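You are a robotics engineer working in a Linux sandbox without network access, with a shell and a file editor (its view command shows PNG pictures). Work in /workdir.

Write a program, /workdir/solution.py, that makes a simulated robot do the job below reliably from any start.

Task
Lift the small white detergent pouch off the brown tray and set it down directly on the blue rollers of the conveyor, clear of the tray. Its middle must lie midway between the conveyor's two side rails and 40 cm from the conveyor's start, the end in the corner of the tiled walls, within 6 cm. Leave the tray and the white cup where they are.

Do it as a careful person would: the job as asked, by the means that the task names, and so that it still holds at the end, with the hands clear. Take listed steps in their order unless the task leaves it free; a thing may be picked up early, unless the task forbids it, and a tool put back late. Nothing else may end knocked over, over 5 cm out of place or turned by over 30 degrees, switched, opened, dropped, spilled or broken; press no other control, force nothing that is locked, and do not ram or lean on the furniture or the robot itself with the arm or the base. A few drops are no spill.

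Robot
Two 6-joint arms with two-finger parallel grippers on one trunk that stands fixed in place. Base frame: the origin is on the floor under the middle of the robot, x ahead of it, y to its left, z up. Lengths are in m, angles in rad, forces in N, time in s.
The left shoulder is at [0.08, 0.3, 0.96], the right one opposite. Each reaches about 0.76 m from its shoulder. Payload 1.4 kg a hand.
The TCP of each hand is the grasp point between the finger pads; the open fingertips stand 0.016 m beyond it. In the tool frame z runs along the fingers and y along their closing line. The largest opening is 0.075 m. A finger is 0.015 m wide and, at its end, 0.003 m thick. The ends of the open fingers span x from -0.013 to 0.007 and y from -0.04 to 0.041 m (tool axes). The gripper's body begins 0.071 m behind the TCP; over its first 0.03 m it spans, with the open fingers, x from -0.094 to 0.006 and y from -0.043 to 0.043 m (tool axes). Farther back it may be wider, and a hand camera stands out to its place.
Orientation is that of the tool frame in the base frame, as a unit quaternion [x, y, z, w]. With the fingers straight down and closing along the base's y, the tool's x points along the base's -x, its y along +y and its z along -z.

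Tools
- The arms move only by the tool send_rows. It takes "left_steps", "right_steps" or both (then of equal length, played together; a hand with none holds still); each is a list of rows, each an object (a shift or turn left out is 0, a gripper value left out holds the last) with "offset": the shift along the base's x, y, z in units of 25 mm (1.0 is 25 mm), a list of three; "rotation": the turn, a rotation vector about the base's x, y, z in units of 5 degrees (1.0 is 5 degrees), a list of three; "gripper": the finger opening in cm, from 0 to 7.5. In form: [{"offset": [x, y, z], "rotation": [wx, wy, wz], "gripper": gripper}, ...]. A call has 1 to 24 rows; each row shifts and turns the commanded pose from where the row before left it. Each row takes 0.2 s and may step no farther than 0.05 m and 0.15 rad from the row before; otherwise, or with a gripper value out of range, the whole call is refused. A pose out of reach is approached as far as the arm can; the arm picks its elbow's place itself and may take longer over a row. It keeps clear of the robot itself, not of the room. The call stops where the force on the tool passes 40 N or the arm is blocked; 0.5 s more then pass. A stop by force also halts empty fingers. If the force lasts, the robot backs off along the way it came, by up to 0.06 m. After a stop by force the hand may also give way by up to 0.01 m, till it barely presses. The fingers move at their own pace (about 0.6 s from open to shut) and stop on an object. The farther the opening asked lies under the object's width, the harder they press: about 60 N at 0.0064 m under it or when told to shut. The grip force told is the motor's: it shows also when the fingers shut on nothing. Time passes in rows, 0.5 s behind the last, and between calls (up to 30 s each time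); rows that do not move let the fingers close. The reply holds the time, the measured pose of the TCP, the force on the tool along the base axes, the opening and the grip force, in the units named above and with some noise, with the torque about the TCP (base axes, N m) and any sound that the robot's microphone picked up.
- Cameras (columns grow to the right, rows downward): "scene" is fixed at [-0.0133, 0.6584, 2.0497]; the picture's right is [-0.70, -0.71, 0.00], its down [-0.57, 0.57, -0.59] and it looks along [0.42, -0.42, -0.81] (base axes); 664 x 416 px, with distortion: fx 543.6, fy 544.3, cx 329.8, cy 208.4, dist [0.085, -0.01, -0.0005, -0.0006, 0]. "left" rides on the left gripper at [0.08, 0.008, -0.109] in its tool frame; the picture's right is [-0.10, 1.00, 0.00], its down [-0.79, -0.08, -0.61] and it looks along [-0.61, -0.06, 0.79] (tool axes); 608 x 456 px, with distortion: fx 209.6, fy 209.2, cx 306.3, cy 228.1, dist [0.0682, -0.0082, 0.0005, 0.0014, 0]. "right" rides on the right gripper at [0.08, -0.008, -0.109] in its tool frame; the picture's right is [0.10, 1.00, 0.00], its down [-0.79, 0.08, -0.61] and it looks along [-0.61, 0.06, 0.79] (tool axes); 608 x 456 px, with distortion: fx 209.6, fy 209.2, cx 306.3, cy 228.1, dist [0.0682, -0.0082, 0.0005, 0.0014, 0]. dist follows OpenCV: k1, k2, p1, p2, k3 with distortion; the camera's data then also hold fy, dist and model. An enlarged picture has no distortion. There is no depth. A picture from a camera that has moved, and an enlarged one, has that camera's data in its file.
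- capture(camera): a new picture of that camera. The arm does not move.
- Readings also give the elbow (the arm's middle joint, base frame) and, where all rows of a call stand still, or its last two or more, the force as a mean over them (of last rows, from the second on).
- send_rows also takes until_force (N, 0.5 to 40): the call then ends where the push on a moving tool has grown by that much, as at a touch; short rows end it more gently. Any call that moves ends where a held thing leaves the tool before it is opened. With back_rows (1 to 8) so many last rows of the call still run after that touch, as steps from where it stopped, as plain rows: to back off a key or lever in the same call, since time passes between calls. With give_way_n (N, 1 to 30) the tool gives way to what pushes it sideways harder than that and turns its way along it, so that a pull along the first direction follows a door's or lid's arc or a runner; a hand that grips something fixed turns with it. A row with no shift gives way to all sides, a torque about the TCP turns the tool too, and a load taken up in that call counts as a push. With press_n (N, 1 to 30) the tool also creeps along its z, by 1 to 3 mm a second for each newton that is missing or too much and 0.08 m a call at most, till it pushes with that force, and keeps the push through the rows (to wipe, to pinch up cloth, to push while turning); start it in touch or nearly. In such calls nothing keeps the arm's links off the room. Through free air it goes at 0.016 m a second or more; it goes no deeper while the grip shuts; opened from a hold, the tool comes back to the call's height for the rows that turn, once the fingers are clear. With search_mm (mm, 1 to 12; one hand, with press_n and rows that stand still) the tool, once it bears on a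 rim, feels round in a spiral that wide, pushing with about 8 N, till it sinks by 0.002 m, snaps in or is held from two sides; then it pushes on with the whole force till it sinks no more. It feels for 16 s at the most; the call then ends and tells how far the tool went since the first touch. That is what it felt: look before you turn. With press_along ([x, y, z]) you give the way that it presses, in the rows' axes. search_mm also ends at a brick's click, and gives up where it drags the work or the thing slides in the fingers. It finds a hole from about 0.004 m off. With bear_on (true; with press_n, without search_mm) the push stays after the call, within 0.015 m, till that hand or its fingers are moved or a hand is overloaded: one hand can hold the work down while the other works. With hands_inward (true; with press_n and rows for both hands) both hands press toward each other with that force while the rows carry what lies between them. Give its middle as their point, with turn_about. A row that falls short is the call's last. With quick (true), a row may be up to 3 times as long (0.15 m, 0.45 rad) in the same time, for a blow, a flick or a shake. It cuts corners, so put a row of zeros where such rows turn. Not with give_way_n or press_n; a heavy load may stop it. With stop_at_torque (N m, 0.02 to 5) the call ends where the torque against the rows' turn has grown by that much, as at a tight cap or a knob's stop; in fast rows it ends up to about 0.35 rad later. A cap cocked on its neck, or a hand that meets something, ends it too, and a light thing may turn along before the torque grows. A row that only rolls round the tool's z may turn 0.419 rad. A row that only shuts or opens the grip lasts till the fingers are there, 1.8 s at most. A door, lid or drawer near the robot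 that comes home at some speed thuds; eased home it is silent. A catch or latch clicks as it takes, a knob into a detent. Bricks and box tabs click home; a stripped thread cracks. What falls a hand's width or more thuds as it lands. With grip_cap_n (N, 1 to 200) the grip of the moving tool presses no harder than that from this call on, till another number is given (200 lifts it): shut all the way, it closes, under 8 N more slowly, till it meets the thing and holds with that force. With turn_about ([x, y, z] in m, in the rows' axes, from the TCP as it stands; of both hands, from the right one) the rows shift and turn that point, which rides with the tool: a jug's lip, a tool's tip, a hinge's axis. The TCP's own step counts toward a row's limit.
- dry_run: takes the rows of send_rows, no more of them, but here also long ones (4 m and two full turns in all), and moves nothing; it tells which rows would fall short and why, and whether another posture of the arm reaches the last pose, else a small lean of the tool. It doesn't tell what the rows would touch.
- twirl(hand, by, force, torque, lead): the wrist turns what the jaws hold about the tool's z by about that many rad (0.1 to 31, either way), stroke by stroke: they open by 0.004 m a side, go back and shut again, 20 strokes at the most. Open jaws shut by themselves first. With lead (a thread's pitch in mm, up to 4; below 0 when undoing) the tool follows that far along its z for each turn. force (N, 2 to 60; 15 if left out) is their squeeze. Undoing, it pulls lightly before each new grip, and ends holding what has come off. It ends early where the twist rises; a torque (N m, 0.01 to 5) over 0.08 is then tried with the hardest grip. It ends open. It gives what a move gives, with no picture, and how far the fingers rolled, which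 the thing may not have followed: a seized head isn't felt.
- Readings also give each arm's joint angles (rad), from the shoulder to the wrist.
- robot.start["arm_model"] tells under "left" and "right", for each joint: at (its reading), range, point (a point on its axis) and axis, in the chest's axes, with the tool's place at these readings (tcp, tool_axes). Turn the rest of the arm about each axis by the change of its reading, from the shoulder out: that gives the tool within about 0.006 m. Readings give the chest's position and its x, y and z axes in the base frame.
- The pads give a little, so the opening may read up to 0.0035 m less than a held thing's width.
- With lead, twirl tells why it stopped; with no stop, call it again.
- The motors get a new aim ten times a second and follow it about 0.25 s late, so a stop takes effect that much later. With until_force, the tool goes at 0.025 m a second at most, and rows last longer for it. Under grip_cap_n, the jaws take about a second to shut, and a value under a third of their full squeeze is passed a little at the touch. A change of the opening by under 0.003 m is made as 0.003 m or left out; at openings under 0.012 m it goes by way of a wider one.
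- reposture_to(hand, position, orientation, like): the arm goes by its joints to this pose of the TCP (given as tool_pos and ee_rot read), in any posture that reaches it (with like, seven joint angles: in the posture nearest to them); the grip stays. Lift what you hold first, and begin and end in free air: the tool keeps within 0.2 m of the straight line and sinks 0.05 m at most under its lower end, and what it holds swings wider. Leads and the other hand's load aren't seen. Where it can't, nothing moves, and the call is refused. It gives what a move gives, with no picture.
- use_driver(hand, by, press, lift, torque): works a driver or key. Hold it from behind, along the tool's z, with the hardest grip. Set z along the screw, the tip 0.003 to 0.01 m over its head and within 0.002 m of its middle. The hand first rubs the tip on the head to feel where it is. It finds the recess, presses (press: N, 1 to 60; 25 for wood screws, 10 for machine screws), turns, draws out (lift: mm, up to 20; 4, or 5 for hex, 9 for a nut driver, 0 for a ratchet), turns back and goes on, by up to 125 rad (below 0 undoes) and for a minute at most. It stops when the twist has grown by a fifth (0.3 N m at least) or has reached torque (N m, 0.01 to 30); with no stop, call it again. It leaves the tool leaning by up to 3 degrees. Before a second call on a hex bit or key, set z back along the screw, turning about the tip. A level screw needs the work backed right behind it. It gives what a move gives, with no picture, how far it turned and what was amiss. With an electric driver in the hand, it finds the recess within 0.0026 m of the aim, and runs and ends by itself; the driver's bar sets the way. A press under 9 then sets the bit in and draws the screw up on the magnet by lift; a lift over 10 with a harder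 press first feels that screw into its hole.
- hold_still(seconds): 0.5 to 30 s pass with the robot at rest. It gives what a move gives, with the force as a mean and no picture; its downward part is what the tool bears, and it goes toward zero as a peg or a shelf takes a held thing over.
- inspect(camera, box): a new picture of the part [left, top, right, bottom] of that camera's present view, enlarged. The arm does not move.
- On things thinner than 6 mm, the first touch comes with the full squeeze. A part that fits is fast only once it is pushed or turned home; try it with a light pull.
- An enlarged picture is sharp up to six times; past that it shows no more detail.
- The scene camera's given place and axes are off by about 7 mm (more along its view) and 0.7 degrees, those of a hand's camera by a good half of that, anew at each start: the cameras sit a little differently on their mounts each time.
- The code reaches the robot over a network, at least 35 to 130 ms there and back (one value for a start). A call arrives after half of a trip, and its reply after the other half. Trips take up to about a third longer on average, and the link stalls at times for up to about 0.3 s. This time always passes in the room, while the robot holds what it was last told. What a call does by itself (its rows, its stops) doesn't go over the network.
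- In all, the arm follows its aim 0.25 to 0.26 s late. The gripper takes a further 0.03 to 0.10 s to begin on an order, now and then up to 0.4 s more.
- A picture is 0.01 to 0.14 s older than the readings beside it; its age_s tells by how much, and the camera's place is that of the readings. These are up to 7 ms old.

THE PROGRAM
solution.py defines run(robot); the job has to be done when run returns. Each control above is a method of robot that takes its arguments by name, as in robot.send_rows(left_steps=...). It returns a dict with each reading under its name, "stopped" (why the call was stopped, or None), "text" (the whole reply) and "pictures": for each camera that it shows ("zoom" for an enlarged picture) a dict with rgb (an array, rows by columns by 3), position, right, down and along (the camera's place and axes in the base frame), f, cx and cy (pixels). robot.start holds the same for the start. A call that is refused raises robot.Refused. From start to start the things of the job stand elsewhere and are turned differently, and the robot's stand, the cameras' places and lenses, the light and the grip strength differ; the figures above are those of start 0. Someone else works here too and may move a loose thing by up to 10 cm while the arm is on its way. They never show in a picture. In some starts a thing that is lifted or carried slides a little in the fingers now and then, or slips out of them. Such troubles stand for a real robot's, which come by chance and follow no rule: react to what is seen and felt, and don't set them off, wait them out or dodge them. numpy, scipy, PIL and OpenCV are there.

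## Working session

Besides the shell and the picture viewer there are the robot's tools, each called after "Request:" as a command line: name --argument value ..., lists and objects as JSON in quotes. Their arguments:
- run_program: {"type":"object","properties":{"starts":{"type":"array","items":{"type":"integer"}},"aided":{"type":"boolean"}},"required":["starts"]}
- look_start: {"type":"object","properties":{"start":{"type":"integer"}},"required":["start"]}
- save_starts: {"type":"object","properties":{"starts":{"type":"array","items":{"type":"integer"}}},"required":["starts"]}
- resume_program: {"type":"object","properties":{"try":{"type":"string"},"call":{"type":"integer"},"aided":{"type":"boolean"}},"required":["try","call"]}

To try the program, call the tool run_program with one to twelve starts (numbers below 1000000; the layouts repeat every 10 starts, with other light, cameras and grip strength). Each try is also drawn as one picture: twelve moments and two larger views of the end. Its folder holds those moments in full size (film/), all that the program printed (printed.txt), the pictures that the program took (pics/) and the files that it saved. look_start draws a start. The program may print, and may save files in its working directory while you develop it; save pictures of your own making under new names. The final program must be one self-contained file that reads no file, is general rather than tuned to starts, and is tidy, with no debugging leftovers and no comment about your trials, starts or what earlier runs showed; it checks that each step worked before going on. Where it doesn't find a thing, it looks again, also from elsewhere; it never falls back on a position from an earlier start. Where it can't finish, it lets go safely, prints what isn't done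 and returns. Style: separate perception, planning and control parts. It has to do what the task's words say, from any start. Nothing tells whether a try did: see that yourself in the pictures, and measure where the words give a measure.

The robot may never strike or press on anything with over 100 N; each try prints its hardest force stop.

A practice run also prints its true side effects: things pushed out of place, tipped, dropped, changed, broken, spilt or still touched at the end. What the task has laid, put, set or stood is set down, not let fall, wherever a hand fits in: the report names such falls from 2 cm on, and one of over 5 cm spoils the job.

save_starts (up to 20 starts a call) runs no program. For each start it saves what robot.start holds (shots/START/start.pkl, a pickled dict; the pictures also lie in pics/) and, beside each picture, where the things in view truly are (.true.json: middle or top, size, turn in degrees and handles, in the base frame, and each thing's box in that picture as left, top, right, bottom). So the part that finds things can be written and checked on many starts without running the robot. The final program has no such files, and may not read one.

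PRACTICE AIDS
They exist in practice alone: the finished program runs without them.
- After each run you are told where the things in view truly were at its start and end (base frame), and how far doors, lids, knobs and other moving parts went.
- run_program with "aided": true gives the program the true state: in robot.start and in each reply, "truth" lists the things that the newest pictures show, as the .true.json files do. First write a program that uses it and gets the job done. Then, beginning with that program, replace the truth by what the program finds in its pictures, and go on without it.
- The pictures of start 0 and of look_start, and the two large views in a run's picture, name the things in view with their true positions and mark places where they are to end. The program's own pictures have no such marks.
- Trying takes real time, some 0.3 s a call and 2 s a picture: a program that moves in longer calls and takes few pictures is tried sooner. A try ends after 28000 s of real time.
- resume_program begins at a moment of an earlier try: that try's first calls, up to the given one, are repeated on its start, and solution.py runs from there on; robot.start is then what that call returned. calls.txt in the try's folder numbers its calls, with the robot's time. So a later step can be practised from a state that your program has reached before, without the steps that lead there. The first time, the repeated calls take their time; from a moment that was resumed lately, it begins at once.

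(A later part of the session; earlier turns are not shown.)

```bash
cd /workdir && sed -n 330,764p solution.py
```

```text
    """How far points lie outside the outline that a pouch of this shape has in the view."""
    rays = lifted(shape[:2], POUCH_MIDDLE) + pillow(*shape[2:]) - view.eye
    shadow = view.eye[:2] + rays[:, :2] * (view.z - view.eye[2]) / rays[:, 2:]
    normals = unit(np.linspace(0, 2 * np.pi, 48, endpoint=False))
    return (xy @ normals - (shadow @ normals).max(axis=0)).max(axis=-1)


def fit_pouch(view, core):
    """Fit the pouch to the white patch around core, by its edges against tray and rollers."""
    level = np.median(view.brightness[core])
    white = view.seen & (view.saturation < 0.23) & (view.brightness > 0.42 * level)
    patch = ndimage.binary_propagation(core, mask=opened(white, 0.035) & grown(core, 0.04))
    ground = view.blue | view.brown | (view.seen & (view.brightness < 0.3 * level))
    edge = PLAN[patch & ~ndimage.binary_erosion(patch) & grown(ground, 0.006)]
    if len(edge) < 40:
        return None

    def misfit(shape):
        return np.concatenate([outside_outline(view, shape, edge), 2.0 * (shape[3:] - POUCH_SIZE[:2])])

    middle = PLAN[core].mean(axis=0)
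    fits = [least_squares(misfit, [*middle, yaw, *POUCH_SIZE[:2]], loss="soft_l1", f_scale=0.003,
                          x_scale=[0.01, 0.01, 0.2, 0.01, 0.01], max_nfev=30)
            for yaw in (0.0, np.pi / 3, -np.pi / 3)]
    shape = min(fits, key=lambda fit: fit.cost).x
    matched = edge[np.abs(outside_outline(view, shape, edge)) < 0.007] - shape[:2]
    sectors = np.unique(np.floor(heading(matched.T) / np.pi * 12))
    near = grown(core, 0.1) & view.seen
    within = outside_outline(view, shape, PLAN[near]) < -0.005
    filled = white[near][within].mean() if within.any() else 0.0
    sized = np.abs(shape[3:] / POUCH_SIZE[:2] - 1).max() < 0.4
    return Pouch(shape[:2], shape[2], shape[3:], sized * len(sectors) / 24 * filled ** 3)


def find_pouch(view, conveyor, region):
    """The white thing in this region of the plan that best has the pouch's outline, or None."""
    pale = view.seen & (view.saturation < 0.2) & conveyor.between_rails(0.01) & grown(region, 0.06)
    level = cv2.erode(np.where(pale, view.brightness, 0.0), disc(0.035)).max()
    labels, count = ndimage.label(opened(pale & (view.brightness > 0.68 * level), 0.04))
    found = [fit_pouch(view, labels == label) for label in range(1, count + 1)]
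    found = [pouch for pouch in found
             if pouch is not None and pouch.score > 0.45 and region[around(pouch.middle, 0.004)].any()]
    return max(found, key=lambda pouch: pouch.score, default=None)


def read_scene(picture, balls, conveyor, whereabouts):
    """The conveyor (the given one, if the picture does not show it) and the scene, or None.

    The pouch is looked for on the tray and in its likely whereabouts, so that the white cup
    is not taken for it.
    """
    view = TopView(picture, TRAY_RIM, balls)
    found = find_conveyor(TopView(picture, ROLLER_TOP, balls))
    if found is not None:
        conveyor = found
        view.hide(conveyor.behind_shelf())
    if conveyor is None:
        return None, None
    tray = find_tray(view, conveyor)
    pouch = find_pouch(view, conveyor, whereabouts if tray is None else whereabouts | grown(inside(tray), 0.03))
    return conveyor, None if pouch is None else Scene(conveyor, pouch, tray)


def sight_pouch(picture, balls, conveyor, expected):
    """The pouch near the expected one in a hand's picture, placed as it lies for that hand; or None.

    The camera is tilted by some degrees against its reading, but so are the fingers: the
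    pouch's direction and apparent breadth give its place for them whatever that tilt is.
    """
    eye = np.array(picture["position"])
    sideways = unit(heading(expected.middle - eye[:2]) + np.pi / 2)
    sightings = []
    for tilt in np.radians([0, 6, -6, 12, -12]):
        turn = Rotation.from_rotvec(tilt * lifted(sideways, 0.0))
        tilted = {**picture, **{axis: turn.apply(np.array(picture[axis])) for axis in ("right", "down", "along")}}
        pouch = find_pouch(TopView(tilted, TRAY_RIM, balls), conveyor, around(expected.middle, 0.14))
        if pouch is None:
            continue
        known, apparent = (np.ptp(pillow(pouch.yaw, *size)[:, :2] @ sideways)
                           for size in (expected.size, pouch.size))
        nearness = np.clip(known / apparent, 0.85, 1.18)
        middle = eye + nearness * turn.inv().apply(lifted(pouch.middle, POUCH_MIDDLE) - eye)
        doubt = abs(nearness - 1) + 0.3 * (1 - pouch.score)
        sightings.append((doubt, replace(expected, middle=middle[:2], yaw=pouch.yaw, rise=middle[2] - POUCH_MIDDLE)))
        if doubt < 0.09:
            break
    return min(sightings, key=lambda sighting: sighting[0])[1] if sightings else None


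# ----------------------------------------------------------------------------- planning

# Heights of the TCP.
TRAVEL_Z = ROLLER_TOP + 0.135
HOVER_Z = ROLLER_TOP + 0.105
PINCH_Z = ROLLER_TOP + 0.052    # about where the jaws come to rest on the pouch
PRESS_DEPTH = 0.02              # the soft arm, aimed so much deeper, presses with some 6 N
RIM_LIFT = 0.040                # above the pinch: the pouch just clears the tray's rim
ROLLER_LIFT = 0.028             # above the pinch: it just clears the rollers
LOAD_SAG = 0.022                # how far the arm sinks under the pouch
PINCH_LEAD = 0.012              # the fingertips' place ahead of the TCP, in the plan
PITCHES = np.radians(np.arange(30, 61, 3))      # flatter, the hand's camera would touch the conveyor
LOOKOUTS = (("left", 0.0), ("left", -0.3), ("left", 0.3), ("right", 0.0), ("right", -0.3))


@dataclass
class Slant:
    """Fingers swung up from straight down by pitch, towards yaw; their closing line is level."""
    yaw: float
    pitch: float

    @property
    def tool(self):
        return Rotation.from_euler("yz", [-self.pitch, self.yaw]).as_matrix() @ np.diag([-1.0, 1.0, -1.0])

    def over(self, xy, z, back=0.0):
        """The pose that has the fingertips over xy, or so far back from there."""
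        return lifted(xy - (PINCH_LEAD + back) * unit(self.yaw), z), self.tool


@dataclass
class Plan:
    hand: str
    pick: Slant
    place: Slant
    target: np.ndarray
    cost: float


def choose_target(scene):
    """Where to lay the pouch, in the scene's view.

    The rollers turn freely, so the pouch only stays put between two of them: aim near
    the gap next to the goal, or near the next best one if the tray is in the way.
    """
    gaps = FRAME_OVERHANG + ROLLER_SPACING * (np.arange(20) + 0.5)
    targets = [scene.conveyor.point(gap + 0.3 * (GOAL_FROM_START - gap))
               for gap in sorted(gaps, key=lambda gap: abs(gap - GOAL_FROM_START))[:2]]
    if scene.tray is not None and distance_from_tray(scene.tray, targets[:1]) < POUCH_SIZE[0] / 2 + 0.02:
        return max(targets, key=lambda target: distance_from_tray(scene.tray, [target]))
    return targets[0]


def plan_place(arm, target, across):
    """The steepest slant that reaches the target, or else a point a little short of it."""
    for shortfall in np.arange(0.0, 0.046, 0.005):
        point = target - shortfall * across
        slants = [Slant(heading(point - arm.base), pitch) for pitch in PITCHES]
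        height = PINCH_Z + ROLLER_LIFT + LOAD_SAG
        if arm.reaches(*slants[-1].over(point, height)):
            return next(slant for slant in slants if arm.reaches(*slant.over(point, height))), point
    return None


def plan_pick(arm, pouch, pitch_wanted):
    """A slant that shuts the jaws across the pouch and is pitched much as for the placing."""
    outward = heading(pouch.middle - arm.base)
    options = []
    for swing in np.radians(np.arange(-50, 51, 10)):
        askew = (outward + swing - pouch.yaw + np.pi / 2) % np.pi - np.pi / 2
        for pitch in PITCHES:
            cost = askew ** 2 + 0.3 * swing ** 2 + 2.0 * (pitch - pitch_wanted) ** 2
            options.append((cost, Slant(outward + swing, pitch)))
    for cost, slant in sorted(options, key=lambda option: option[0]):
        if all(arm.reaches(*slant.over(pouch.middle, z)) for z in (TRAVEL_Z, PINCH_Z - PRESS_DEPTH)):
            return slant, cost
    return None


def plan_transfer(arms, pouch, target, across):
    """The best way for one of these arms to take the pouch to the target, or None."""
    plans = []
    for hand, arm in arms.items():
        placing = plan_place(arm, target, across)
        if placing is None:
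            continue
        place, point = placing
        picking = plan_pick(arm, pouch, min(place.pitch - 0.1, 0.8))
        if picking is not None:
            pick, cost = picking
            plans.append(Plan(hand, pick, place, point, cost + 10.0 * np.linalg.norm(point - target)))
    return min(plans, key=lambda plan: plan.cost, default=None)


def parked_pose(arm, hand):
    """Folded up and swung outward, out of the scene camera's way."""
    slant = Slant(0.5 if hand == "left" else -0.5, 0.65)
    return slant.over(arm.base + 0.21 * unit(slant.yaw), TRAVEL_Z)


def lookout_pose(arm, hand, swing):
    """High up in front of the conveyor and swung outward, so that the hand's camera overlooks it."""
    slant = Slant(swing if hand == "left" else -swing, 0.7)
    return slant.over(arm.base + 0.32 * unit(slant.yaw), TRAVEL_Z + 0.11)


# ------------------------------------------------------------------------------ control

OPEN_CM = 7.5
GRIP_N = 60
FILM_WIDTH = 0.0008             # the least opening that tells of something in the jaws
FAST, SLOW = 0.03, 0.013        # m a row


class Setback(Exception):
    """A step did not work; the job goes on from a new look."""


class Arms:
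    """Moves the hands and keeps the newest readings and the commanded poses."""

    def __init__(self, robot):
        self.robot = robot
        self.readings = robot.start
        self.models = {hand: ArmModel(robot.start, hand) for hand in HANDS}
        self.aim = {hand: self.pose(hand) for hand in HANDS}

    def pose(self, hand):
        return (np.array(self.readings[f"{hand}_tool_pos"]),
                Rotation.from_quat(self.readings[f"{hand}_ee_rot"]).as_matrix())

    def opening(self, hand):
        return self.readings[f"{hand}_grip_width"]

    def holds(self, hand):
        return FILM_WIDTH < self.opening(hand) < 0.06 and self.readings[f"{hand}_finger_force"] > 3.0

    def balls(self, without=None):
        return [ball for hand in HANDS if hand != without
                for ball in self.models[hand].balls(self.readings[f"{hand}_joint angles"])]

    def send(self, rows, **options):
        try:
            self.readings = self.robot.send_rows(
                **{f"{hand}_steps": steps for hand, steps in rows.items()}, **options)
        except self.robot.Refused as refusal:
            raise Setback(f"a move was refused: {refusal}") from refusal
        if self.readings["stopped"]:
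            self.aim.update({hand: self.pose(hand) for hand in rows})
            raise Setback(self.readings["stopped"])

    def move(self, poses, pace=FAST):
        """Command the hands to these poses on straight lines, starting and ending gently."""
        ways = {hand: (position - self.aim[hand][0],
                       Rotation.from_matrix(tool @ self.aim[hand][1].T).as_rotvec())
                for hand, (position, tool) in poses.items()}
        count = max(max(np.linalg.norm(shift) / pace, np.linalg.norm(turn) / 0.11)
                    for shift, turn in ways.values())
        shares = np.ones(int(np.ceil(count)) + 1)
        shares[[0, -1]] = 0.5
        shares /= shares.sum()
        for first in range(0, len(shares), 24):
            self.send({hand: [{"offset": (share * shift / 0.025).tolist(),
                               "rotation": (share * np.degrees(turn) / 5).tolist()}
                              for share in shares[first:first + 24]]
                       for hand, (shift, turn) in ways.items()})
        self.aim.update(poses)

    def lag(self, hand):
        """How far the soft arm stays behind its command."""
        return np.clip(self.aim[hand][0] - self.pose(hand)[0], -0.045, 0.045)

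    def settle(self, hand, pose, pace=FAST, allowance=np.zeros(3)):
        """Go to a pose, and make up once for what the arm falls short."""
        position, tool = pose
        self.move({hand: (position + allowance, tool)}, pace)
        if np.linalg.norm(self.pose(hand)[0] - position) > 0.006:
            self.move({hand: (position + self.lag(hand), tool)}, pace)

    def rise(self, hands, z, pace=FAST):
        low = {hand: (lifted(self.aim[hand][0][:2], z), self.aim[hand][1])
               for hand in hands if self.aim[hand][0][2] < z - 0.005}
        if low:
            self.move(low, pace)

    def shut(self, hand):
        self.send({hand: [{"gripper": 0.0}]}, grip_cap_n=GRIP_N)
        self.send({hand: [{"gripper": 0.0}]})

    def open(self, hand):
        for _ in range(3):
            if self.opening(hand) > 0.07:
                return
            self.send({hand: [{"gripper": OPEN_CM}]})
        raise Setback("the jaws do not open")


class Job:
    """Look, plan, move the pouch and check the result, till it lies right."""

    ROUNDS = 10

    def __init__(self, robot):
        self.robot = robot
        self.arms = Arms(robot)
        self.whereabouts = np.zeros(PLAN.shape[:2], bool)   # where, off the tray, the pouch may have got to
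        self.view_error = np.zeros(2)   # from a place in the survey to the same place for the hand
        self.close_sighting = None      # where the hand's camera saw the pouch, if that was a surprise
        self.blind_tries = 0            # approaches in a row on which the hand's camera saw no pouch
        self.laid = False               # whether the pouch last left the jaws by being set down

    def run(self):
        trouble = None
        for rounds_left in range(self.ROUNDS, -1, -1):
            try:
                self.withdraw()
                scene = self.survey()
                good = self.laid and scene.miss < 0.04 if rounds_left else scene.miss < GOAL_TOLERANCE
                if good and scene.gap_to_tray > 0.003:
                    print(f"Done: the pouch lies {100 * scene.miss:.1f} cm from its goal, clear of the tray.")
                    return
                trouble = f"it lies {100 * scene.miss:.1f} cm from the goal"
                if rounds_left:
                    self.transfer(scene)
            except Setback as setback:
                trouble = setback
                print(f"Looking again: {setback}.")
        print(f"Not done: the pouch is not known to lie at its goal, clear of the tray ({trouble}).")

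    def look(self, camera):
        """A new picture, and the balls that cover the arms in it."""
        return self.robot.capture(camera=camera)["pictures"][camera], self.arms.balls(without=camera)

    def survey(self):
        """Find conveyor, tray and pouch: by the scene camera, or else by those of the hands."""
        conveyor, scene = read_scene(*self.look("scene"), None, self.whereabouts)
        for hand, swing in LOOKOUTS:
            if scene is not None:
                break
            self.arms.move({hand: lookout_pose(self.arms.models[hand], hand, swing)})
            conveyor, scene = read_scene(*self.look(hand), conveyor, self.whereabouts)
            self.park()
        if scene is None:
            raise Setback(f"the {'pouch' if conveyor else 'conveyor'} is not to be seen")
        self.whereabouts |= around(scene.pouch.middle, 0.14)
        return scene

    def transfer(self, scene):
        """One go at taking the pouch from where the scene has it to the goal."""
        if self.close_sighting is not None and np.linalg.norm(self.close_sighting - scene.pouch.middle) < 0.07:
            self.view_error = self.close_sighting - scene.pouch.middle
        self.close_sighting = None
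        expected = replace(scene.pouch, middle=scene.pouch.middle + self.view_error)
        way = scene.conveyor.true_shift(choose_target(scene) - scene.pouch.middle)
        plan = self.plan(self.arms.models, expected, way, scene.conveyor)

        pouch = self.approach(plan, expected, scene.conveyor)
        if np.linalg.norm(pouch.middle - expected.middle) > 0.018:
            self.close_sighting = pouch.middle
            raise Setback("the pouch is not where it was seen")
        self.view_error = pouch.middle - scene.pouch.middle
        plan = self.plan({plan.hand: self.arms.models[plan.hand]}, pouch, way, scene.conveyor)

        pinch_z = self.pinch(plan, pouch)
        self.laid = False
        for share in np.linspace(0.0, 1.0, 6):
            self.whereabouts |= around(scene.pouch.middle + share * way, 0.14)
        self.carry(plan, pouch, pinch_z)
        self.set_down(plan.hand, plan.place.over(plan.target, pinch_z))
        self.laid = True

    @staticmethod
    def plan(models, pouch, way, conveyor):
        plan = plan_transfer(models, pouch, pouch.middle + way, conveyor.across)
        if plan is None:
            raise Setback("no hand reaches both the pouch and the goal")
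        return plan

    def approach(self, plan, expected, conveyor):
        """Close in on the pouch by the hand's camera; returns the last sighting."""
        pouch, sighted = expected, False
        for z, back in ((TRAVEL_Z + 0.005, 0.05), (HOVER_Z, 0.015)):
            self.arms.move({plan.hand: plan.pick.over(pouch.middle, z + max(pouch.rise, 0.0), back)})
            sighting = sight_pouch(*self.look(plan.hand), conveyor, pouch)
            if sighting is not None:
                pouch, sighted = sighting, True
            if np.linalg.norm(pouch.middle - expected.middle) > 0.05:
                break
        self.blind_tries = 0 if sighted else self.blind_tries + 1
        if self.blind_tries == 1:   # if the next survey finds it again, that has to do
            raise Setback("the hand's camera does not see the pouch")
        return pouch

    def pinch(self, plan, pouch):
        """Press the open jaws onto the pouch and shut them; returns the height they did so at."""
        hand, likely_z = plan.hand, PINCH_Z + pouch.rise
        self.arms.settle(hand, plan.pick.over(pouch.middle, likely_z + 0.045))
        position, tool = self.arms.aim[hand]
        for extra in (0.0, 0.008, 0.016):
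            self.arms.move({hand: (lifted(position[:2], likely_z - PRESS_DEPTH - extra), tool)}, SLOW)
            if -self.arms.lag(hand)[2] > 0.7 * PRESS_DEPTH:
                break
        self.arms.shut(hand)
        self.check_hold(hand)
        return self.arms.pose(hand)[0][2]

    def check_hold(self, hand):
        if not self.arms.holds(hand):
            raise Setback("the pouch is not in the jaws")

    def carry(self, plan, pouch, pinch_z):
        """Lift the pouch just over the tray's rim and take it to the target."""
        way = plan.target - pouch.middle
        short_of_target = plan.target - way * 0.03 / max(np.linalg.norm(way), 0.03)
        high, low = pinch_z + LOAD_SAG + RIM_LIFT, pinch_z + LOAD_SAG + ROLLER_LIFT
        for pose, pace in ((plan.pick.over(pouch.middle, high, back=-0.01), SLOW),
                           (plan.place.over(short_of_target, high), 1.5 * SLOW),
                           (plan.place.over(plan.target, low), SLOW)):
            self.arms.move({plan.hand: pose}, pace)
            self.check_hold(plan.hand)

    def set_down(self, hand, pose):
        """Lower the pouch till the arm no longer sags under it, and let go."""
        position, tool = pose
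        for extra in np.arange(0.004, 0.04, 0.007):
            self.arms.move({hand: (position - extra * UP, tool)}, SLOW)
            if self.arms.lag(hand)[2] < -0.002:
                break
        self.arms.open(hand)

    def withdraw(self):
        """Put down what is still held, go straight up, and park both arms."""
        for hand in HANDS:
            if self.arms.holds(hand):
                position, tool = self.arms.pose(hand)
                self.set_down(hand, (lifted(position[:2], PINCH_Z + 0.01), tool))
            self.arms.open(hand)
        self.arms.rise(HANDS, TRAVEL_Z, 1.5 * SLOW)
        self.park()

    def park(self):
        self.arms.move({hand: parked_pose(arm, hand) for hand, arm in self.arms.models.items()})


def run(robot):
    Job(robot).run()
```

Request:
run_program --starts '[200,201,202,203,204,205,206,207,208,209]'

```text
start 200: the program ran to its end; ended at 34 s after 19 calls; force stops 0; side effects: none; picture: runs/017_start200/film.png
truly, at the start (base frame, m): small detergent pouch middle [0.58, -0.151, 0.899], turned -180.0 degrees; start of the tray conveyor top [0.585, 0.22, 0.87], turned -90.0 degrees; conveyor start button middle [0.354, -0.29, 0.735], slid to -0.0 (shut 0.0, open 0.004); conveyor stop button middle [0.354, -0.37, 0.735], slid to -0.0 (shut 0.0, open 0.004); conveyor roller 12 middle [0.585, -0.278, 0.849], turned to 0.0 degrees (shut 0.0, open 360.0); conveyor roller 3 middle [0.585, 0.334, 0.849], turned to 0.0 degrees (shut 0.0, open 360.0); conveyor roller 4 middle [0.585, 0.266, 0.849], turned to 0.0 degrees (shut 0.0, open 360.0); conveyor roller 13 middle [0.585, -0.346, 0.849], turned to 0.0 degrees (shut 0.0, open 360.0); canteen tray middle [0.58, -0.21, 0.88],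 turned -90.0 degrees; conveyor roller 11 middle [0.585, -0.21, 0.849], turned to 0.0 degrees (shut 0.0, open 360.0); conveyor roller 2 middle [0.585, 0.402, 0.849], turned to 0.0 degrees (shut 0.0, open 360.0); conveyor roller 5 middle [0.585, 0.198, 0.849], turned to 0.0 degrees (shut 0.0, open 360.0); conveyor roller 14 middle [0.585, -0.414, 0.849], turned to 0.0 degrees (shut 0.0, open 360.0); coffee cup middle [0.495, -0.55, 0.905], turned -180.0 degrees; conveyor roller 10 middle [0.585, -0.142, 0.849], turned to 0.0 degrees (shut 0.0, open 360.0); conveyor roller 1 middle [0.585, 0.47, 0.849], turned to 0.0 degrees (shut 0.0, open 360.0)
truly, at the end (base frame, m): small detergent pouch middle [0.596, 0.104, 0.894]; start of the tray conveyor top [0.585, 0.22, 0.87], turned -90.0 degrees; conveyor stop button middle [0.354, -0.37, 0.735], slid to -0.0 (shut 0.0, open 0.004); conveyor start button middle [0.354, -0.29, 0.735], slid to -0.0 (shut 0.0, open 0.004); tray sponge middle [0.12, 0.66, 1.066], turned 90.0 degrees; coffee cup middle [0.495, -0.55, 0.905], turned -180.0 degrees; tray sponge middle [0.01, 0.66, 1.066], turned 90.0 degrees; conveyor roller 2 middle [0.585, 0.402, 0.849], turned to 0.0 degrees (shut 0.0, open 360.0); conveyor roller 3 middle [0.585, 0.334, 0.849], turned to 0.0 degrees (shut 0.0, open 360.0); conveyor roller 14 middle [0.585, -0.414, 0.849], turned to 0.0 degrees (shut 0.0, open 360.0); conveyor roller 1 middle [0.585, 0.47, 0.849], turned to 0.0 degrees (shut 0.0, open 360.0); conveyor roller 13 middle [0.585, -0.346, 0.849], turned to -15.0 degrees (shut 0.0, open 360.0); conveyor roller 4 middle [0.585, 0.266, 0.849], turned to 0.0 degrees (shut 0.0, open 360.0); conveyor roller 15 middle [0.585, -0.482, 0.849], turned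 to 0.0 degrees (shut 0.0, open 360.0); conveyor roller 12 middle [0.585, -0.278, 0.849], turned to -15.0 degrees (shut 0.0, open 360.0); conveyor roller 5 middle [0.585, 0.198, 0.849], turned to 0.0 degrees (shut 0.0, open 360.0)
truly, parts that move: conveyor start button slides from 0 (shut) to 4 (open) mm: -0 at the start, -0 to -0 on the way, -0 at the end; conveyor stop button slides from 0 (shut) to 4 (open) mm: -0 at the start, -0 to -0 on the way, -0 at the end; conveyor roller 12 turns from 0 (shut) to 360 (open) degrees: 0 at the start, -15 to 0 on the way, -15 at the end; conveyor roller 3 turns from 0 (shut) to 360 (open) degrees: 0 at the start, 0 to 0 on the way, 0 at the end; conveyor roller 4 turns from 0 (shut) to 360 (open) degrees: 0 at the start, 0 to 0 on the way, 0 at the end; conveyor roller 13 turns from 0 (shut) to 360 (open) degrees: 0 at the start, -15 to 0 on the way, -15 at the end; conveyor roller 11 turns from 0 (shut) to 360 (open) degrees: 0 at the start, -15 to 0 on the way, -15 at the end; conveyor roller 2 turns from 0 (shut) to 360 (open) degrees: 0 at the start, 0 to 0 on the way, 0 at the end
Done: the pouch lies 2.0 cm from its goal, clear of the tray.

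start 201: the program ran to its end; ended at 46 s after 27 calls; force stops 0; side effects: none; picture: runs/017_start201/film.png
truly, at the start (base frame, m): small detergent pouch middle [0.53, -0.151, 0.899], turned -180.0 degrees; start of the tray conveyor top [0.535, 0.22, 0.87], turned -90.0 degrees; conveyor start button middle [0.304, -0.29, 0.735], slid to -0.0 (shut 0.0, open 0.004); conveyor stop button middle [0.304, -0.37, 0.735], slid to -0.0 (shut 0.0, open 0.004); conveyor roller 12 middle [0.535, -0.278, 0.849], turned to 0.0 degrees (shut 0.0, open 360.0); conveyor roller 3 middle [0.535, 0.334, 0.849], turned to 0.0 degrees (shut 0.0, open 360.0); conveyor roller 4 middle [0.535, 0.266, 0.849], turned to 0.0 degrees (shut 0.0, open 360.0); conveyor roller 13 middle [0.535, -0.346, 0.849], turned to 0.0 degrees (shut 0.0, open 360.0); canteen tray middle [0.53, -0.21, 0.88], turned -90.0 degrees; conveyor roller 11 middle [0.535, -0.21, 0.849], turned to 0.0 degrees (shut 0.0, open 360.0); conveyor roller 2 middle [0.535, 0.402, 0.849], turned to 0.0 degrees (shut 0.0, open 360.0); conveyor roller 5 middle [0.535, 0.198, 0.849], turned to 0.0 degrees (shut 0.0, open 360.0); conveyor roller 14 middle [0.535, -0.414, 0.849], turned to 0.0 degrees (shut 0.0, open 360.0); conveyor roller 10 middle [0.535, -0.142, 0.849], turned to 0.0 degrees (shut 0.0, open 360.0); conveyor roller 1 middle [0.535, 0.47, 0.849], turned to 0.0 degrees (shut 0.0, open 360.0); conveyor roller 6 middle [0.535, 0.13, 0.849], turned to 0.0 degrees (shut 0.0, open 360.0)
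truly, at the end (base frame, m): small detergent pouch middle [0.528, 0.099, 0.895]; start of the tray conveyor top [0.535, 0.22, 0.87], turned -90.0 degrees; conveyor stop button middle [0.304, -0.37, 0.735], slid to -0.0 (shut 0.0, open 0.004); coffee cup middle [0.471, -0.55, 0.905], turned -180.0 degrees; conveyor roller 14 middle [0.535, -0.414, 0.849], turned to 0.0 degrees (shut 0.0, open 360.0); conveyor roller 2 middle [0.535, 0.402, 0.849], turned to 0.0 degrees (shut 0.0, open 360.0); conveyor roller 13 middle [0.535, -0.346, 0.849], turned to -15.0 degrees (shut 0.0, open 360.0); conveyor roller 3 middle [0.535, 0.334, 0.849], turned to 0.0 degrees (shut 0.0, open 360.0); conveyor roller 1 middle [0.535, 0.47, 0.849], turned to 0.0 degrees (shut 0.0, open 360.0); conveyor roller 15 middle [0.535, -0.482, 0.849], turned to 0.0 degrees (shut 0.0, open 360.0); conveyor roller 12 middle [0.535, -0.278, 0.849], turned to -15.0 degrees (shut 0.0, open 360.0); conveyor roller 4 middle [0.535, 0.266, 0.849], turned to 0.0 degrees (shut 0.0, open 360.0); conveyor roller 16 middle [0.535, -0.55, 0.849], turned to -0.0 degrees (shut 0.0, open 360.0); canteen tray middle [0.53, -0.205, 0.879], turned -90.0 degrees; conveyor roller 11 middle [0.535, -0.21, 0.849], turned to -15.0 degrees (shut 0.0, open 360.0); conveyor roller 5 middle [0.535, 0.198, 0.849], turned to 0.0 degrees (shut 0.0, open 360.0)
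truly, parts that move: conveyor start button slides from 0 (shut) to 4 (open) mm: -0 at the start, -0 to -0 on the way, -0 at the end; conveyor stop button slides from 0 (shut) to 4 (open) mm: -0 at the start, -0 to -0 on the way, -0 at the end; conveyor roller 12 turns from 0 (shut) to 360 (open) degrees: 0 at the start, -15 to 0 on the way, -15 at the end; conveyor roller 3 turns from 0 (shut) to 360 (open) degrees: 0 at the start, 0 to 0 on the way, 0 at the end; conveyor roller 4 turns from 0 (shut) to 360 (open) degrees: 0 at the start, 0 to 0 on the way, 0 at the end; conveyor roller 13 turns from 0 (shut) to 360 (open) degrees: 0 at the start, -15 to 0 on the way, -15 at the end; conveyor roller 11 turns from 0 (shut) to 360 (open) degrees: 0 at the start, -15 to 0 on the way, -15 at the end; conveyor roller 2 turns from 0 (shut) to 360 (open) degrees: 0 at the start, 0 to 0 on the way, 0 at the end
Looking again: the pouch is not where it was seen.
Done: the pouch lies 2.2 cm from its goal, clear of the tray.

start 202: the program ran to its end; ended at 35 s after 20 calls; force stops 0; side effects: none; picture: runs/017_start202/film.png
truly, at the start (base frame, m): small detergent pouch middle [0.58, -0.151, 0.899], turned -180.0 degrees; start of the tray conveyor top [0.585, 0.22, 0.87], turned -90.0 degrees; conveyor start button middle [0.354, -0.29, 0.735], slid to -0.0 (shut 0.0, open 0.004); conveyor stop button middle [0.354, -0.37, 0.735], slid to -0.0 (shut 0.0, open 0.004); conveyor roller 3 middle [0.585, 0.334, 0.849], turned to 0.0 degrees (shut 0.0, open 360.0); conveyor roller 4 middle [0.585, 0.266, 0.849], turned to 0.0 degrees (shut 0.0, open 360.0); conveyor roller 13 middle [0.585, -0.346, 0.849], turned to 0.0 degrees (shut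 0.0, open 360.0); canteen tray middle [0.58, -0.21, 0.88], turned -90.0 degrees; conveyor roller 2 middle [0.585, 0.402, 0.849], turned to 0.0 degrees (shut 0.0, open 360.0); conveyor roller 5 middle [0.585, 0.198, 0.849], turned to 0.0 degrees (shut 0.0, open 360.0); conveyor roller 14 middle [0.585, -0.414, 0.849], turned to 0.0 degrees (shut 0.0, open 360.0); conveyor roller 1 middle [0.585, 0.47, 0.849], turned to 0.0 degrees (shut 0.0, open 360.0); conveyor roller 6 middle [0.585, 0.13, 0.849], turned to 0.0 degrees (shut 0.0, open 360.0); conveyor roller 15 middle [0.585, -0.482, 0.849], turned to 0.0 degrees (shut 0.0, open 360.0); coffee cup middle [0.525, -0.55, 0.905], turned -180.0 degrees; conveyor roller 9 middle [0.585, -0.074, 0.849], turned to 0.0 degrees (shut 0.0, open 360.0)
truly, at the end (base frame, m): small detergent pouch middle [0.598, 0.101, 0.894]; start of the tray conveyor top [0.585, 0.22, 0.87], turned -90.0 degrees; conveyor stop button middle [0.354, -0.37, 0.735], slid to -0.0 (shut 0.0, open 0.004); conveyor start button middle [0.354, -0.29, 0.735], slid to -0.0 (shut 0.0, open 0.004); coffee cup middle [0.525, -0.55, 0.905], turned -180.0 degrees; conveyor roller 14 middle [0.585, -0.414, 0.849], turned to 0.0 degrees (shut 0.0, open 360.0); conveyor roller 2 middle [0.585, 0.402, 0.849], turned to 0.0 degrees (shut 0.0, open 360.0); conveyor roller 15 middle [0.585, -0.482, 0.849], turned to 0.0 degrees (shut 0.0, open 360.0); conveyor roller 3 middle [0.585, 0.334, 0.849], turned to 0.0 degrees (shut 0.0, open 360.0); conveyor roller 1 middle [0.585, 0.47, 0.849], turned to 0.0 degrees (shut 0.0, open 360.0); conveyor roller 12 middle [0.585, -0.278, 0.849], turned to 0.0 degrees (shut 0.0, open 360.0); conveyor roller 4 middle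 [0.585, 0.266, 0.849], turned to 0.0 degrees (shut 0.0, open 360.0); canteen tray middle [0.58, -0.21, 0.88], turned -90.0 degrees; conveyor roller 16 middle [0.585, -0.55, 0.849], turned to -0.0 degrees (shut 0.0, open 360.0); conveyor roller 11 middle [0.585, -0.21, 0.849], turned to 0.0 degrees (shut 0.0, open 360.0); conveyor roller 5 middle [0.585, 0.198, 0.849], turned to 0.0 degrees (shut 0.0, open 360.0)
truly, parts that move: conveyor start button slides from 0 (shut) to 4 (open) mm: -0 at the start, -0 to -0 on the way, -0 at the end; conveyor stop button slides from 0 (shut) to 4 (open) mm: -0 at the start, -0 to -0 on the way, -0 at the end; conveyor roller 3 turns from 0 (shut) to 360 (open) degrees: 0 at the start, 0 to 0 on the way, 0 at the end; conveyor roller 4 turns from 0 (shut) to 360 (open) degrees: 0 at the start, 0 to 0 on the way, 0 at the end; conveyor roller 13 turns from 0 (shut) to 360 (open) degrees: 0 at the start, 0 to 0 on the way, 0 at the end; conveyor roller 2 turns from 0 (shut) to 360 (open) degrees: 0 at the start, 0 to 0 on the way, 0 at the end; conveyor roller 5 turns from 0 (shut) to 360 (open) degrees: 0 at the start, 0 to 0 on the way, 0 at the end; conveyor roller 14 turns from 0 (shut) to 360 (open) degrees: 0 at the start, 0 to 0 on the way, 0 at the end
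Done: the pouch lies 2.7 cm from its goal, clear of the tray.

start 203: the program ran to its end; ended at 35 s after 20 calls; force stops 0; side effects: none; picture: runs/017_start203/film.png
truly, at the start (base frame, m): small detergent pouch middle [0.53, -0.201, 0.899], turned -180.0 degrees; start of the tray conveyor top [0.535, 0.17, 0.87], turned -90.0 degrees; conveyor roller 4 middle [0.535, 0.216, 0.849], turned to 0.0 degrees (shut 0.0, open 360.0); conveyor roller 3 middle [0.535, 0.284, 0.849], turned to 0.0 degrees (shut 0.0, open 360.0); conveyor roller 5 middle [0.535, 0.148, 0.849], turned to 0.0 degrees (shut 0.0, open 360.0); conveyor start button middle [0.304, -0.34, 0.735], slid to -0.0 (shut 0.0, open 0.004); conveyor roller 2 middle [0.535, 0.352, 0.849], turned to 0.0 degrees (shut 0.0, open 360.0); conveyor roller 6 middle [0.535, 0.08, 0.849], turned to 0.0 degrees (shut 0.0, open 360.0); conveyor stop button middle [0.304, -0.42, 0.735], slid to -0.0 (shut 0.0, open 0.004); canteen tray middle [0.53, -0.26, 0.88], turned -90.0 degrees; conveyor roller 11 middle [0.535, -0.26, 0.849], turned to 0.0 degrees (shut 0.0, open 360.0); conveyor roller 10 middle [0.535, -0.192, 0.849], turned to 0.0 degrees (shut 0.0, open 360.0); conveyor roller 1 middle [0.535, 0.42, 0.849], turned to 0.0 degrees (shut 0.0, open 360.0); conveyor roller 12 middle [0.535, -0.328, 0.849], turned to 0.0 degrees (shut 0.0, open 360.0); conveyor roller 7 middle [0.535, 0.012, 0.849], turned to 0.0 degrees (shut 0.0, open 360.0); conveyor roller 9 middle [0.535, -0.124, 0.849], turned to 0.0 degrees (shut 0.0, open 360.0)
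truly, at the end (base frame, m): small detergent pouch middle [0.517, 0.048, 0.894]; start of the tray conveyor top [0.535, 0.17, 0.87], turned -90.0 degrees; conveyor stop button middle [0.304, -0.42, 0.735], slid to -0.0 (shut 0.0, open 0.004); conveyor start button middle [0.304, -0.34, 0.735], slid to -0.0 (shut 0.0, open 0.004); conveyor roller 1 middle [0.535, 0.42, 0.849], turned to 0.0 degrees (shut 0.0, open 360.0); conveyor roller 2 middle [0.535, 0.352, 0.849], turned to 0.0 degrees (shut 0.0, open 360.0); conveyor roller 13 middle [0.535, -0.396, 0.849], turned to -0.4 degrees (shut 0.0, open 360.0); conveyor roller 14 middle [0.535, -0.464, 0.849], turned to 0.0 degrees (shut 0.0, open 360.0); conveyor roller 3 middle [0.535, 0.284, 0.849], turned to 0.0 degrees (shut 0.0, open 360.0); conveyor roller 12 middle [0.535, -0.328, 0.849], turned to -0.4 degrees (shut 0.0, open 360.0); canteen tray middle [0.53, -0.26, 0.88], turned -90.0 degrees; conveyor roller 15 middle [0.535, -0.532, 0.849], turned to 0.0 degrees (shut 0.0, open 360.0); conveyor roller 11 middle [0.535, -0.26, 0.849], turned to -0.4 degrees (shut 0.0, open 360.0); conveyor roller 4 middle [0.535, 0.216, 0.849], turned to 0.0 degrees (shut 0.0, open 360.0); conveyor roller 16 middle [0.535, -0.6, 0.849], turned to -0.0 degrees (shut 0.0, open 360.0); conveyor roller 10 middle [0.535, -0.192, 0.849], turned to -0.4 degrees (shut 0.0, open 360.0)
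truly, parts that move: conveyor roller 4 turns from 0 (shut) to 360 (open) degrees: 0 at the start, 0 to 0 on the way, 0 at the end; conveyor roller 3 turns from 0 (shut) to 360 (open) degrees: 0 at the start, 0 to 0 on the way, 0 at the end; conveyor roller 5 turns from 0 (shut) to 360 (open) degrees: 0 at the start, 0 to 0 on the way, 0 at the end; conveyor start button slides from 0 (shut) to 4 (open) mm: -0 at the start, -0 to -0 on the way, -0 at the end; conveyor roller 2 turns from 0 (shut) to 360 (open) degrees: 0 at the start, 0 to 0 on the way, 0 at the end; conveyor roller 6 turns from 0 (shut) to 360 (open) degrees: 0 at the start, -32.8 to 0 on the way, -32.8 at the end; conveyor stop button slides from 0 (shut) to 4 (open) mm: -0 at the start, -0 to -0 on the way, -0 at the end; conveyor roller 11 turns from 0 (shut) to 360 (open) degrees: 0 at the start, -0.4 to 0 on the way, -0.4 at the end
Done: the pouch lies 2.4 cm from its goal, clear of the tray.

start 204: the program ran to its end; ended at 43 s after 26 calls; force stops 0; side effects: none; picture: runs/017_start204/film.png
truly, at the start (base frame, m): small detergent pouch middle [0.53, -0.201, 0.899], turned -180.0 degrees; start of the tray conveyor top [0.535, 0.17, 0.87], turned -90.0 degrees; conveyor start button middle [0.304, -0.34, 0.735], slid to -0.0 (shut 0.0, open 0.004); conveyor stop button middle [0.304, -0.42, 0.735], slid to -0.0 (shut 0.0, open 0.004); canteen tray middle [0.53, -0.26, 0.88], turned -90.0 degrees; conveyor roller 3 middle [0.535, 0.284, 0.849], turned to 0.0 degrees (shut 0.0, open 360.0); conveyor roller 12 middle [0.535, -0.328, 0.849], turned to 0.0 degrees (shut 0.0, open 360.0); conveyor roller 11 middle [0.535, -0.26, 0.849], turned to 0.0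 degrees (shut 0.0, open 360.0); conveyor roller 2 middle [0.535, 0.352, 0.849], turned to 0.0 degrees (shut 0.0, open 360.0); conveyor roller 4 middle [0.535, 0.216, 0.849], turned to 0.0 degrees (shut 0.0, open 360.0); conveyor roller 13 middle [0.535, -0.396, 0.849], turned to 0.0 degrees (shut 0.0, open 360.0); conveyor roller 10 middle [0.535, -0.192, 0.849], turned to 0.0 degrees (shut 0.0, open 360.0); conveyor roller 1 middle [0.535, 0.42, 0.849], turned to 0.0 degrees (shut 0.0, open 360.0); conveyor roller 5 middle [0.535, 0.148, 0.849], turned to 0.0 degrees (shut 0.0, open 360.0); conveyor roller 14 middle [0.535, -0.464, 0.849], turned to 0.0 degrees (shut 0.0, open 360.0); conveyor roller 9 middle [0.535, -0.124, 0.849], turned to 0.0 degrees (shut 0.0, open 360.0)
truly, at the end (base frame, m): small detergent pouch middle [0.535, 0.04, 0.894]; start of the tray conveyor top [0.535, 0.17, 0.87], turned -90.0 degrees; conveyor stop button middle [0.304, -0.42, 0.735], slid to -0.0 (shut 0.0, open 0.004); conveyor start button middle [0.304, -0.34, 0.735], slid to -0.0 (shut 0.0, open 0.004); conveyor roller 13 middle [0.535, -0.396, 0.849], turned to -15.0 degrees (shut 0.0, open 360.0); conveyor roller 12 middle [0.535, -0.328, 0.849], turned to -15.0 degrees (shut 0.0, open 360.0); conveyor roller 14 middle [0.535, -0.464, 0.849], turned to 0.0 degrees (shut 0.0, open 360.0); conveyor roller 1 middle [0.535, 0.42, 0.849], turned to 0.0 degrees (shut 0.0, open 360.0); canteen tray middle [0.53, -0.255, 0.879], turned -90.0 degrees; conveyor roller 2 middle [0.535, 0.352, 0.849], turned to 0.0 degrees (shut 0.0, open 360.0); conveyor roller 11 middle [0.535, -0.26, 0.849], turned to -15.0 degrees (shut 0.0, open 360.0); conveyor roller 15 middle [0.535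, -0.532, 0.849], turned to 0.0 degrees (shut 0.0, open 360.0); conveyor roller 3 middle [0.535, 0.284, 0.849], turned to 0.0 degrees (shut 0.0, open 360.0); conveyor roller 4 middle [0.535, 0.216, 0.849], turned to 0.0 degrees (shut 0.0, open 360.0); conveyor roller 10 middle [0.535, -0.192, 0.849], turned to -15.0 degrees (shut 0.0, open 360.0); conveyor roller 16 middle [0.535, -0.6, 0.849], turned to -0.0 degrees (shut 0.0, open 360.0)
truly, parts that move: conveyor start button slides from 0 (shut) to 4 (open) mm: -0 at the start, -0 to -0 on the way, -0 at the end; conveyor stop button slides from 0 (shut) to 4 (open) mm: -0 at the start, -0 to -0 on the way, -0 at the end; conveyor roller 3 turns from 0 (shut) to 360 (open) degrees: 0 at the start, 0 to 0 on the way, 0 at the end; conveyor roller 12 turns from 0 (shut) to 360 (open) degrees: 0 at the start, -15 to 0 on the way, -15 at the end; conveyor roller 11 turns from 0 (shut) to 360 (open) degrees: 0 at the start, -15 to 0 on the way, -15 at the end; conveyor roller 2 turns from 0 (shut) to 360 (open) degrees: 0 at the start, 0 to 0 on the way, 0 at the end; conveyor roller 4 turns from 0 (shut) to 360 (open) degrees: 0 at the start, 0 to 0 on the way, 0 at the end; conveyor roller 13 turns from 0 (shut) to 360 (open) degrees: 0 at the start, -15 to 0 on the way, -15 at the end
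Looking again: the pouch is not where it was seen.
Done: the pouch lies 2.3 cm from its goal, clear of the tray.

start 205: the program ran to its end; ended at 34 s after 19 calls; force stops 0; side effects: none; picture: runs/017_start205/film.png
truly, at the start (base frame, m): small detergent pouch middle [0.53, -0.101, 0.899], turned -180.0 degrees; start of the tray conveyor top [0.535, 0.27, 0.87], turned -90.0 degrees; conveyor roller 4 middle [0.535, 0.316, 0.849], turned to 0.0 degrees (shut 0.0, open 360.0); conveyor roller 5 middle [0.535, 0.248, 0.849], turned to 0.0 degrees (shut 0.0, open 360.0); conveyor stop button middle [0.304, -0.32, 0.735], slid to -0.0 (shut 0.0, open 0.004); conveyor start button middle [0.304, -0.24, 0.735], slid to -0.0 (shut 0.0, open 0.004); conveyor roller 3 middle [0.535, 0.384, 0.849], turned to 0.0 degrees (shut 0.0, open 360.0); conveyor roller 6 middle [0.535, 0.18, 0.849], turned to 0.0 degrees (shut 0.0, open 360.0); conveyor roller 2 middle [0.535, 0.452, 0.849], turned to 0.0 degrees (shut 0.0, open 360.0); conveyor roller 13 middle [0.535, -0.296, 0.849], turned to 0.0 degrees (shut 0.0, open 360.0); conveyor roller 7 middle [0.535, 0.112, 0.849], turned to 0.0 degrees (shut 0.0, open 360.0); conveyor roller 14 middle [0.535, -0.364, 0.849], turned to 0.0 degrees (shut 0.0, open 360.0); conveyor roller 12 middle [0.535, -0.228, 0.849], turned to 0.0 degrees (shut 0.0, open 360.0); canteen tray middle [0.53, -0.16, 0.88], turned -90.0 degrees; conveyor roller 1 middle [0.535, 0.52, 0.849], turned to 0.0 degrees (shut 0.0, open 360.0); conveyor roller 15 middle [0.535, -0.432, 0.849], turned to 0.0 degrees (shut 0.0, open 360.0)
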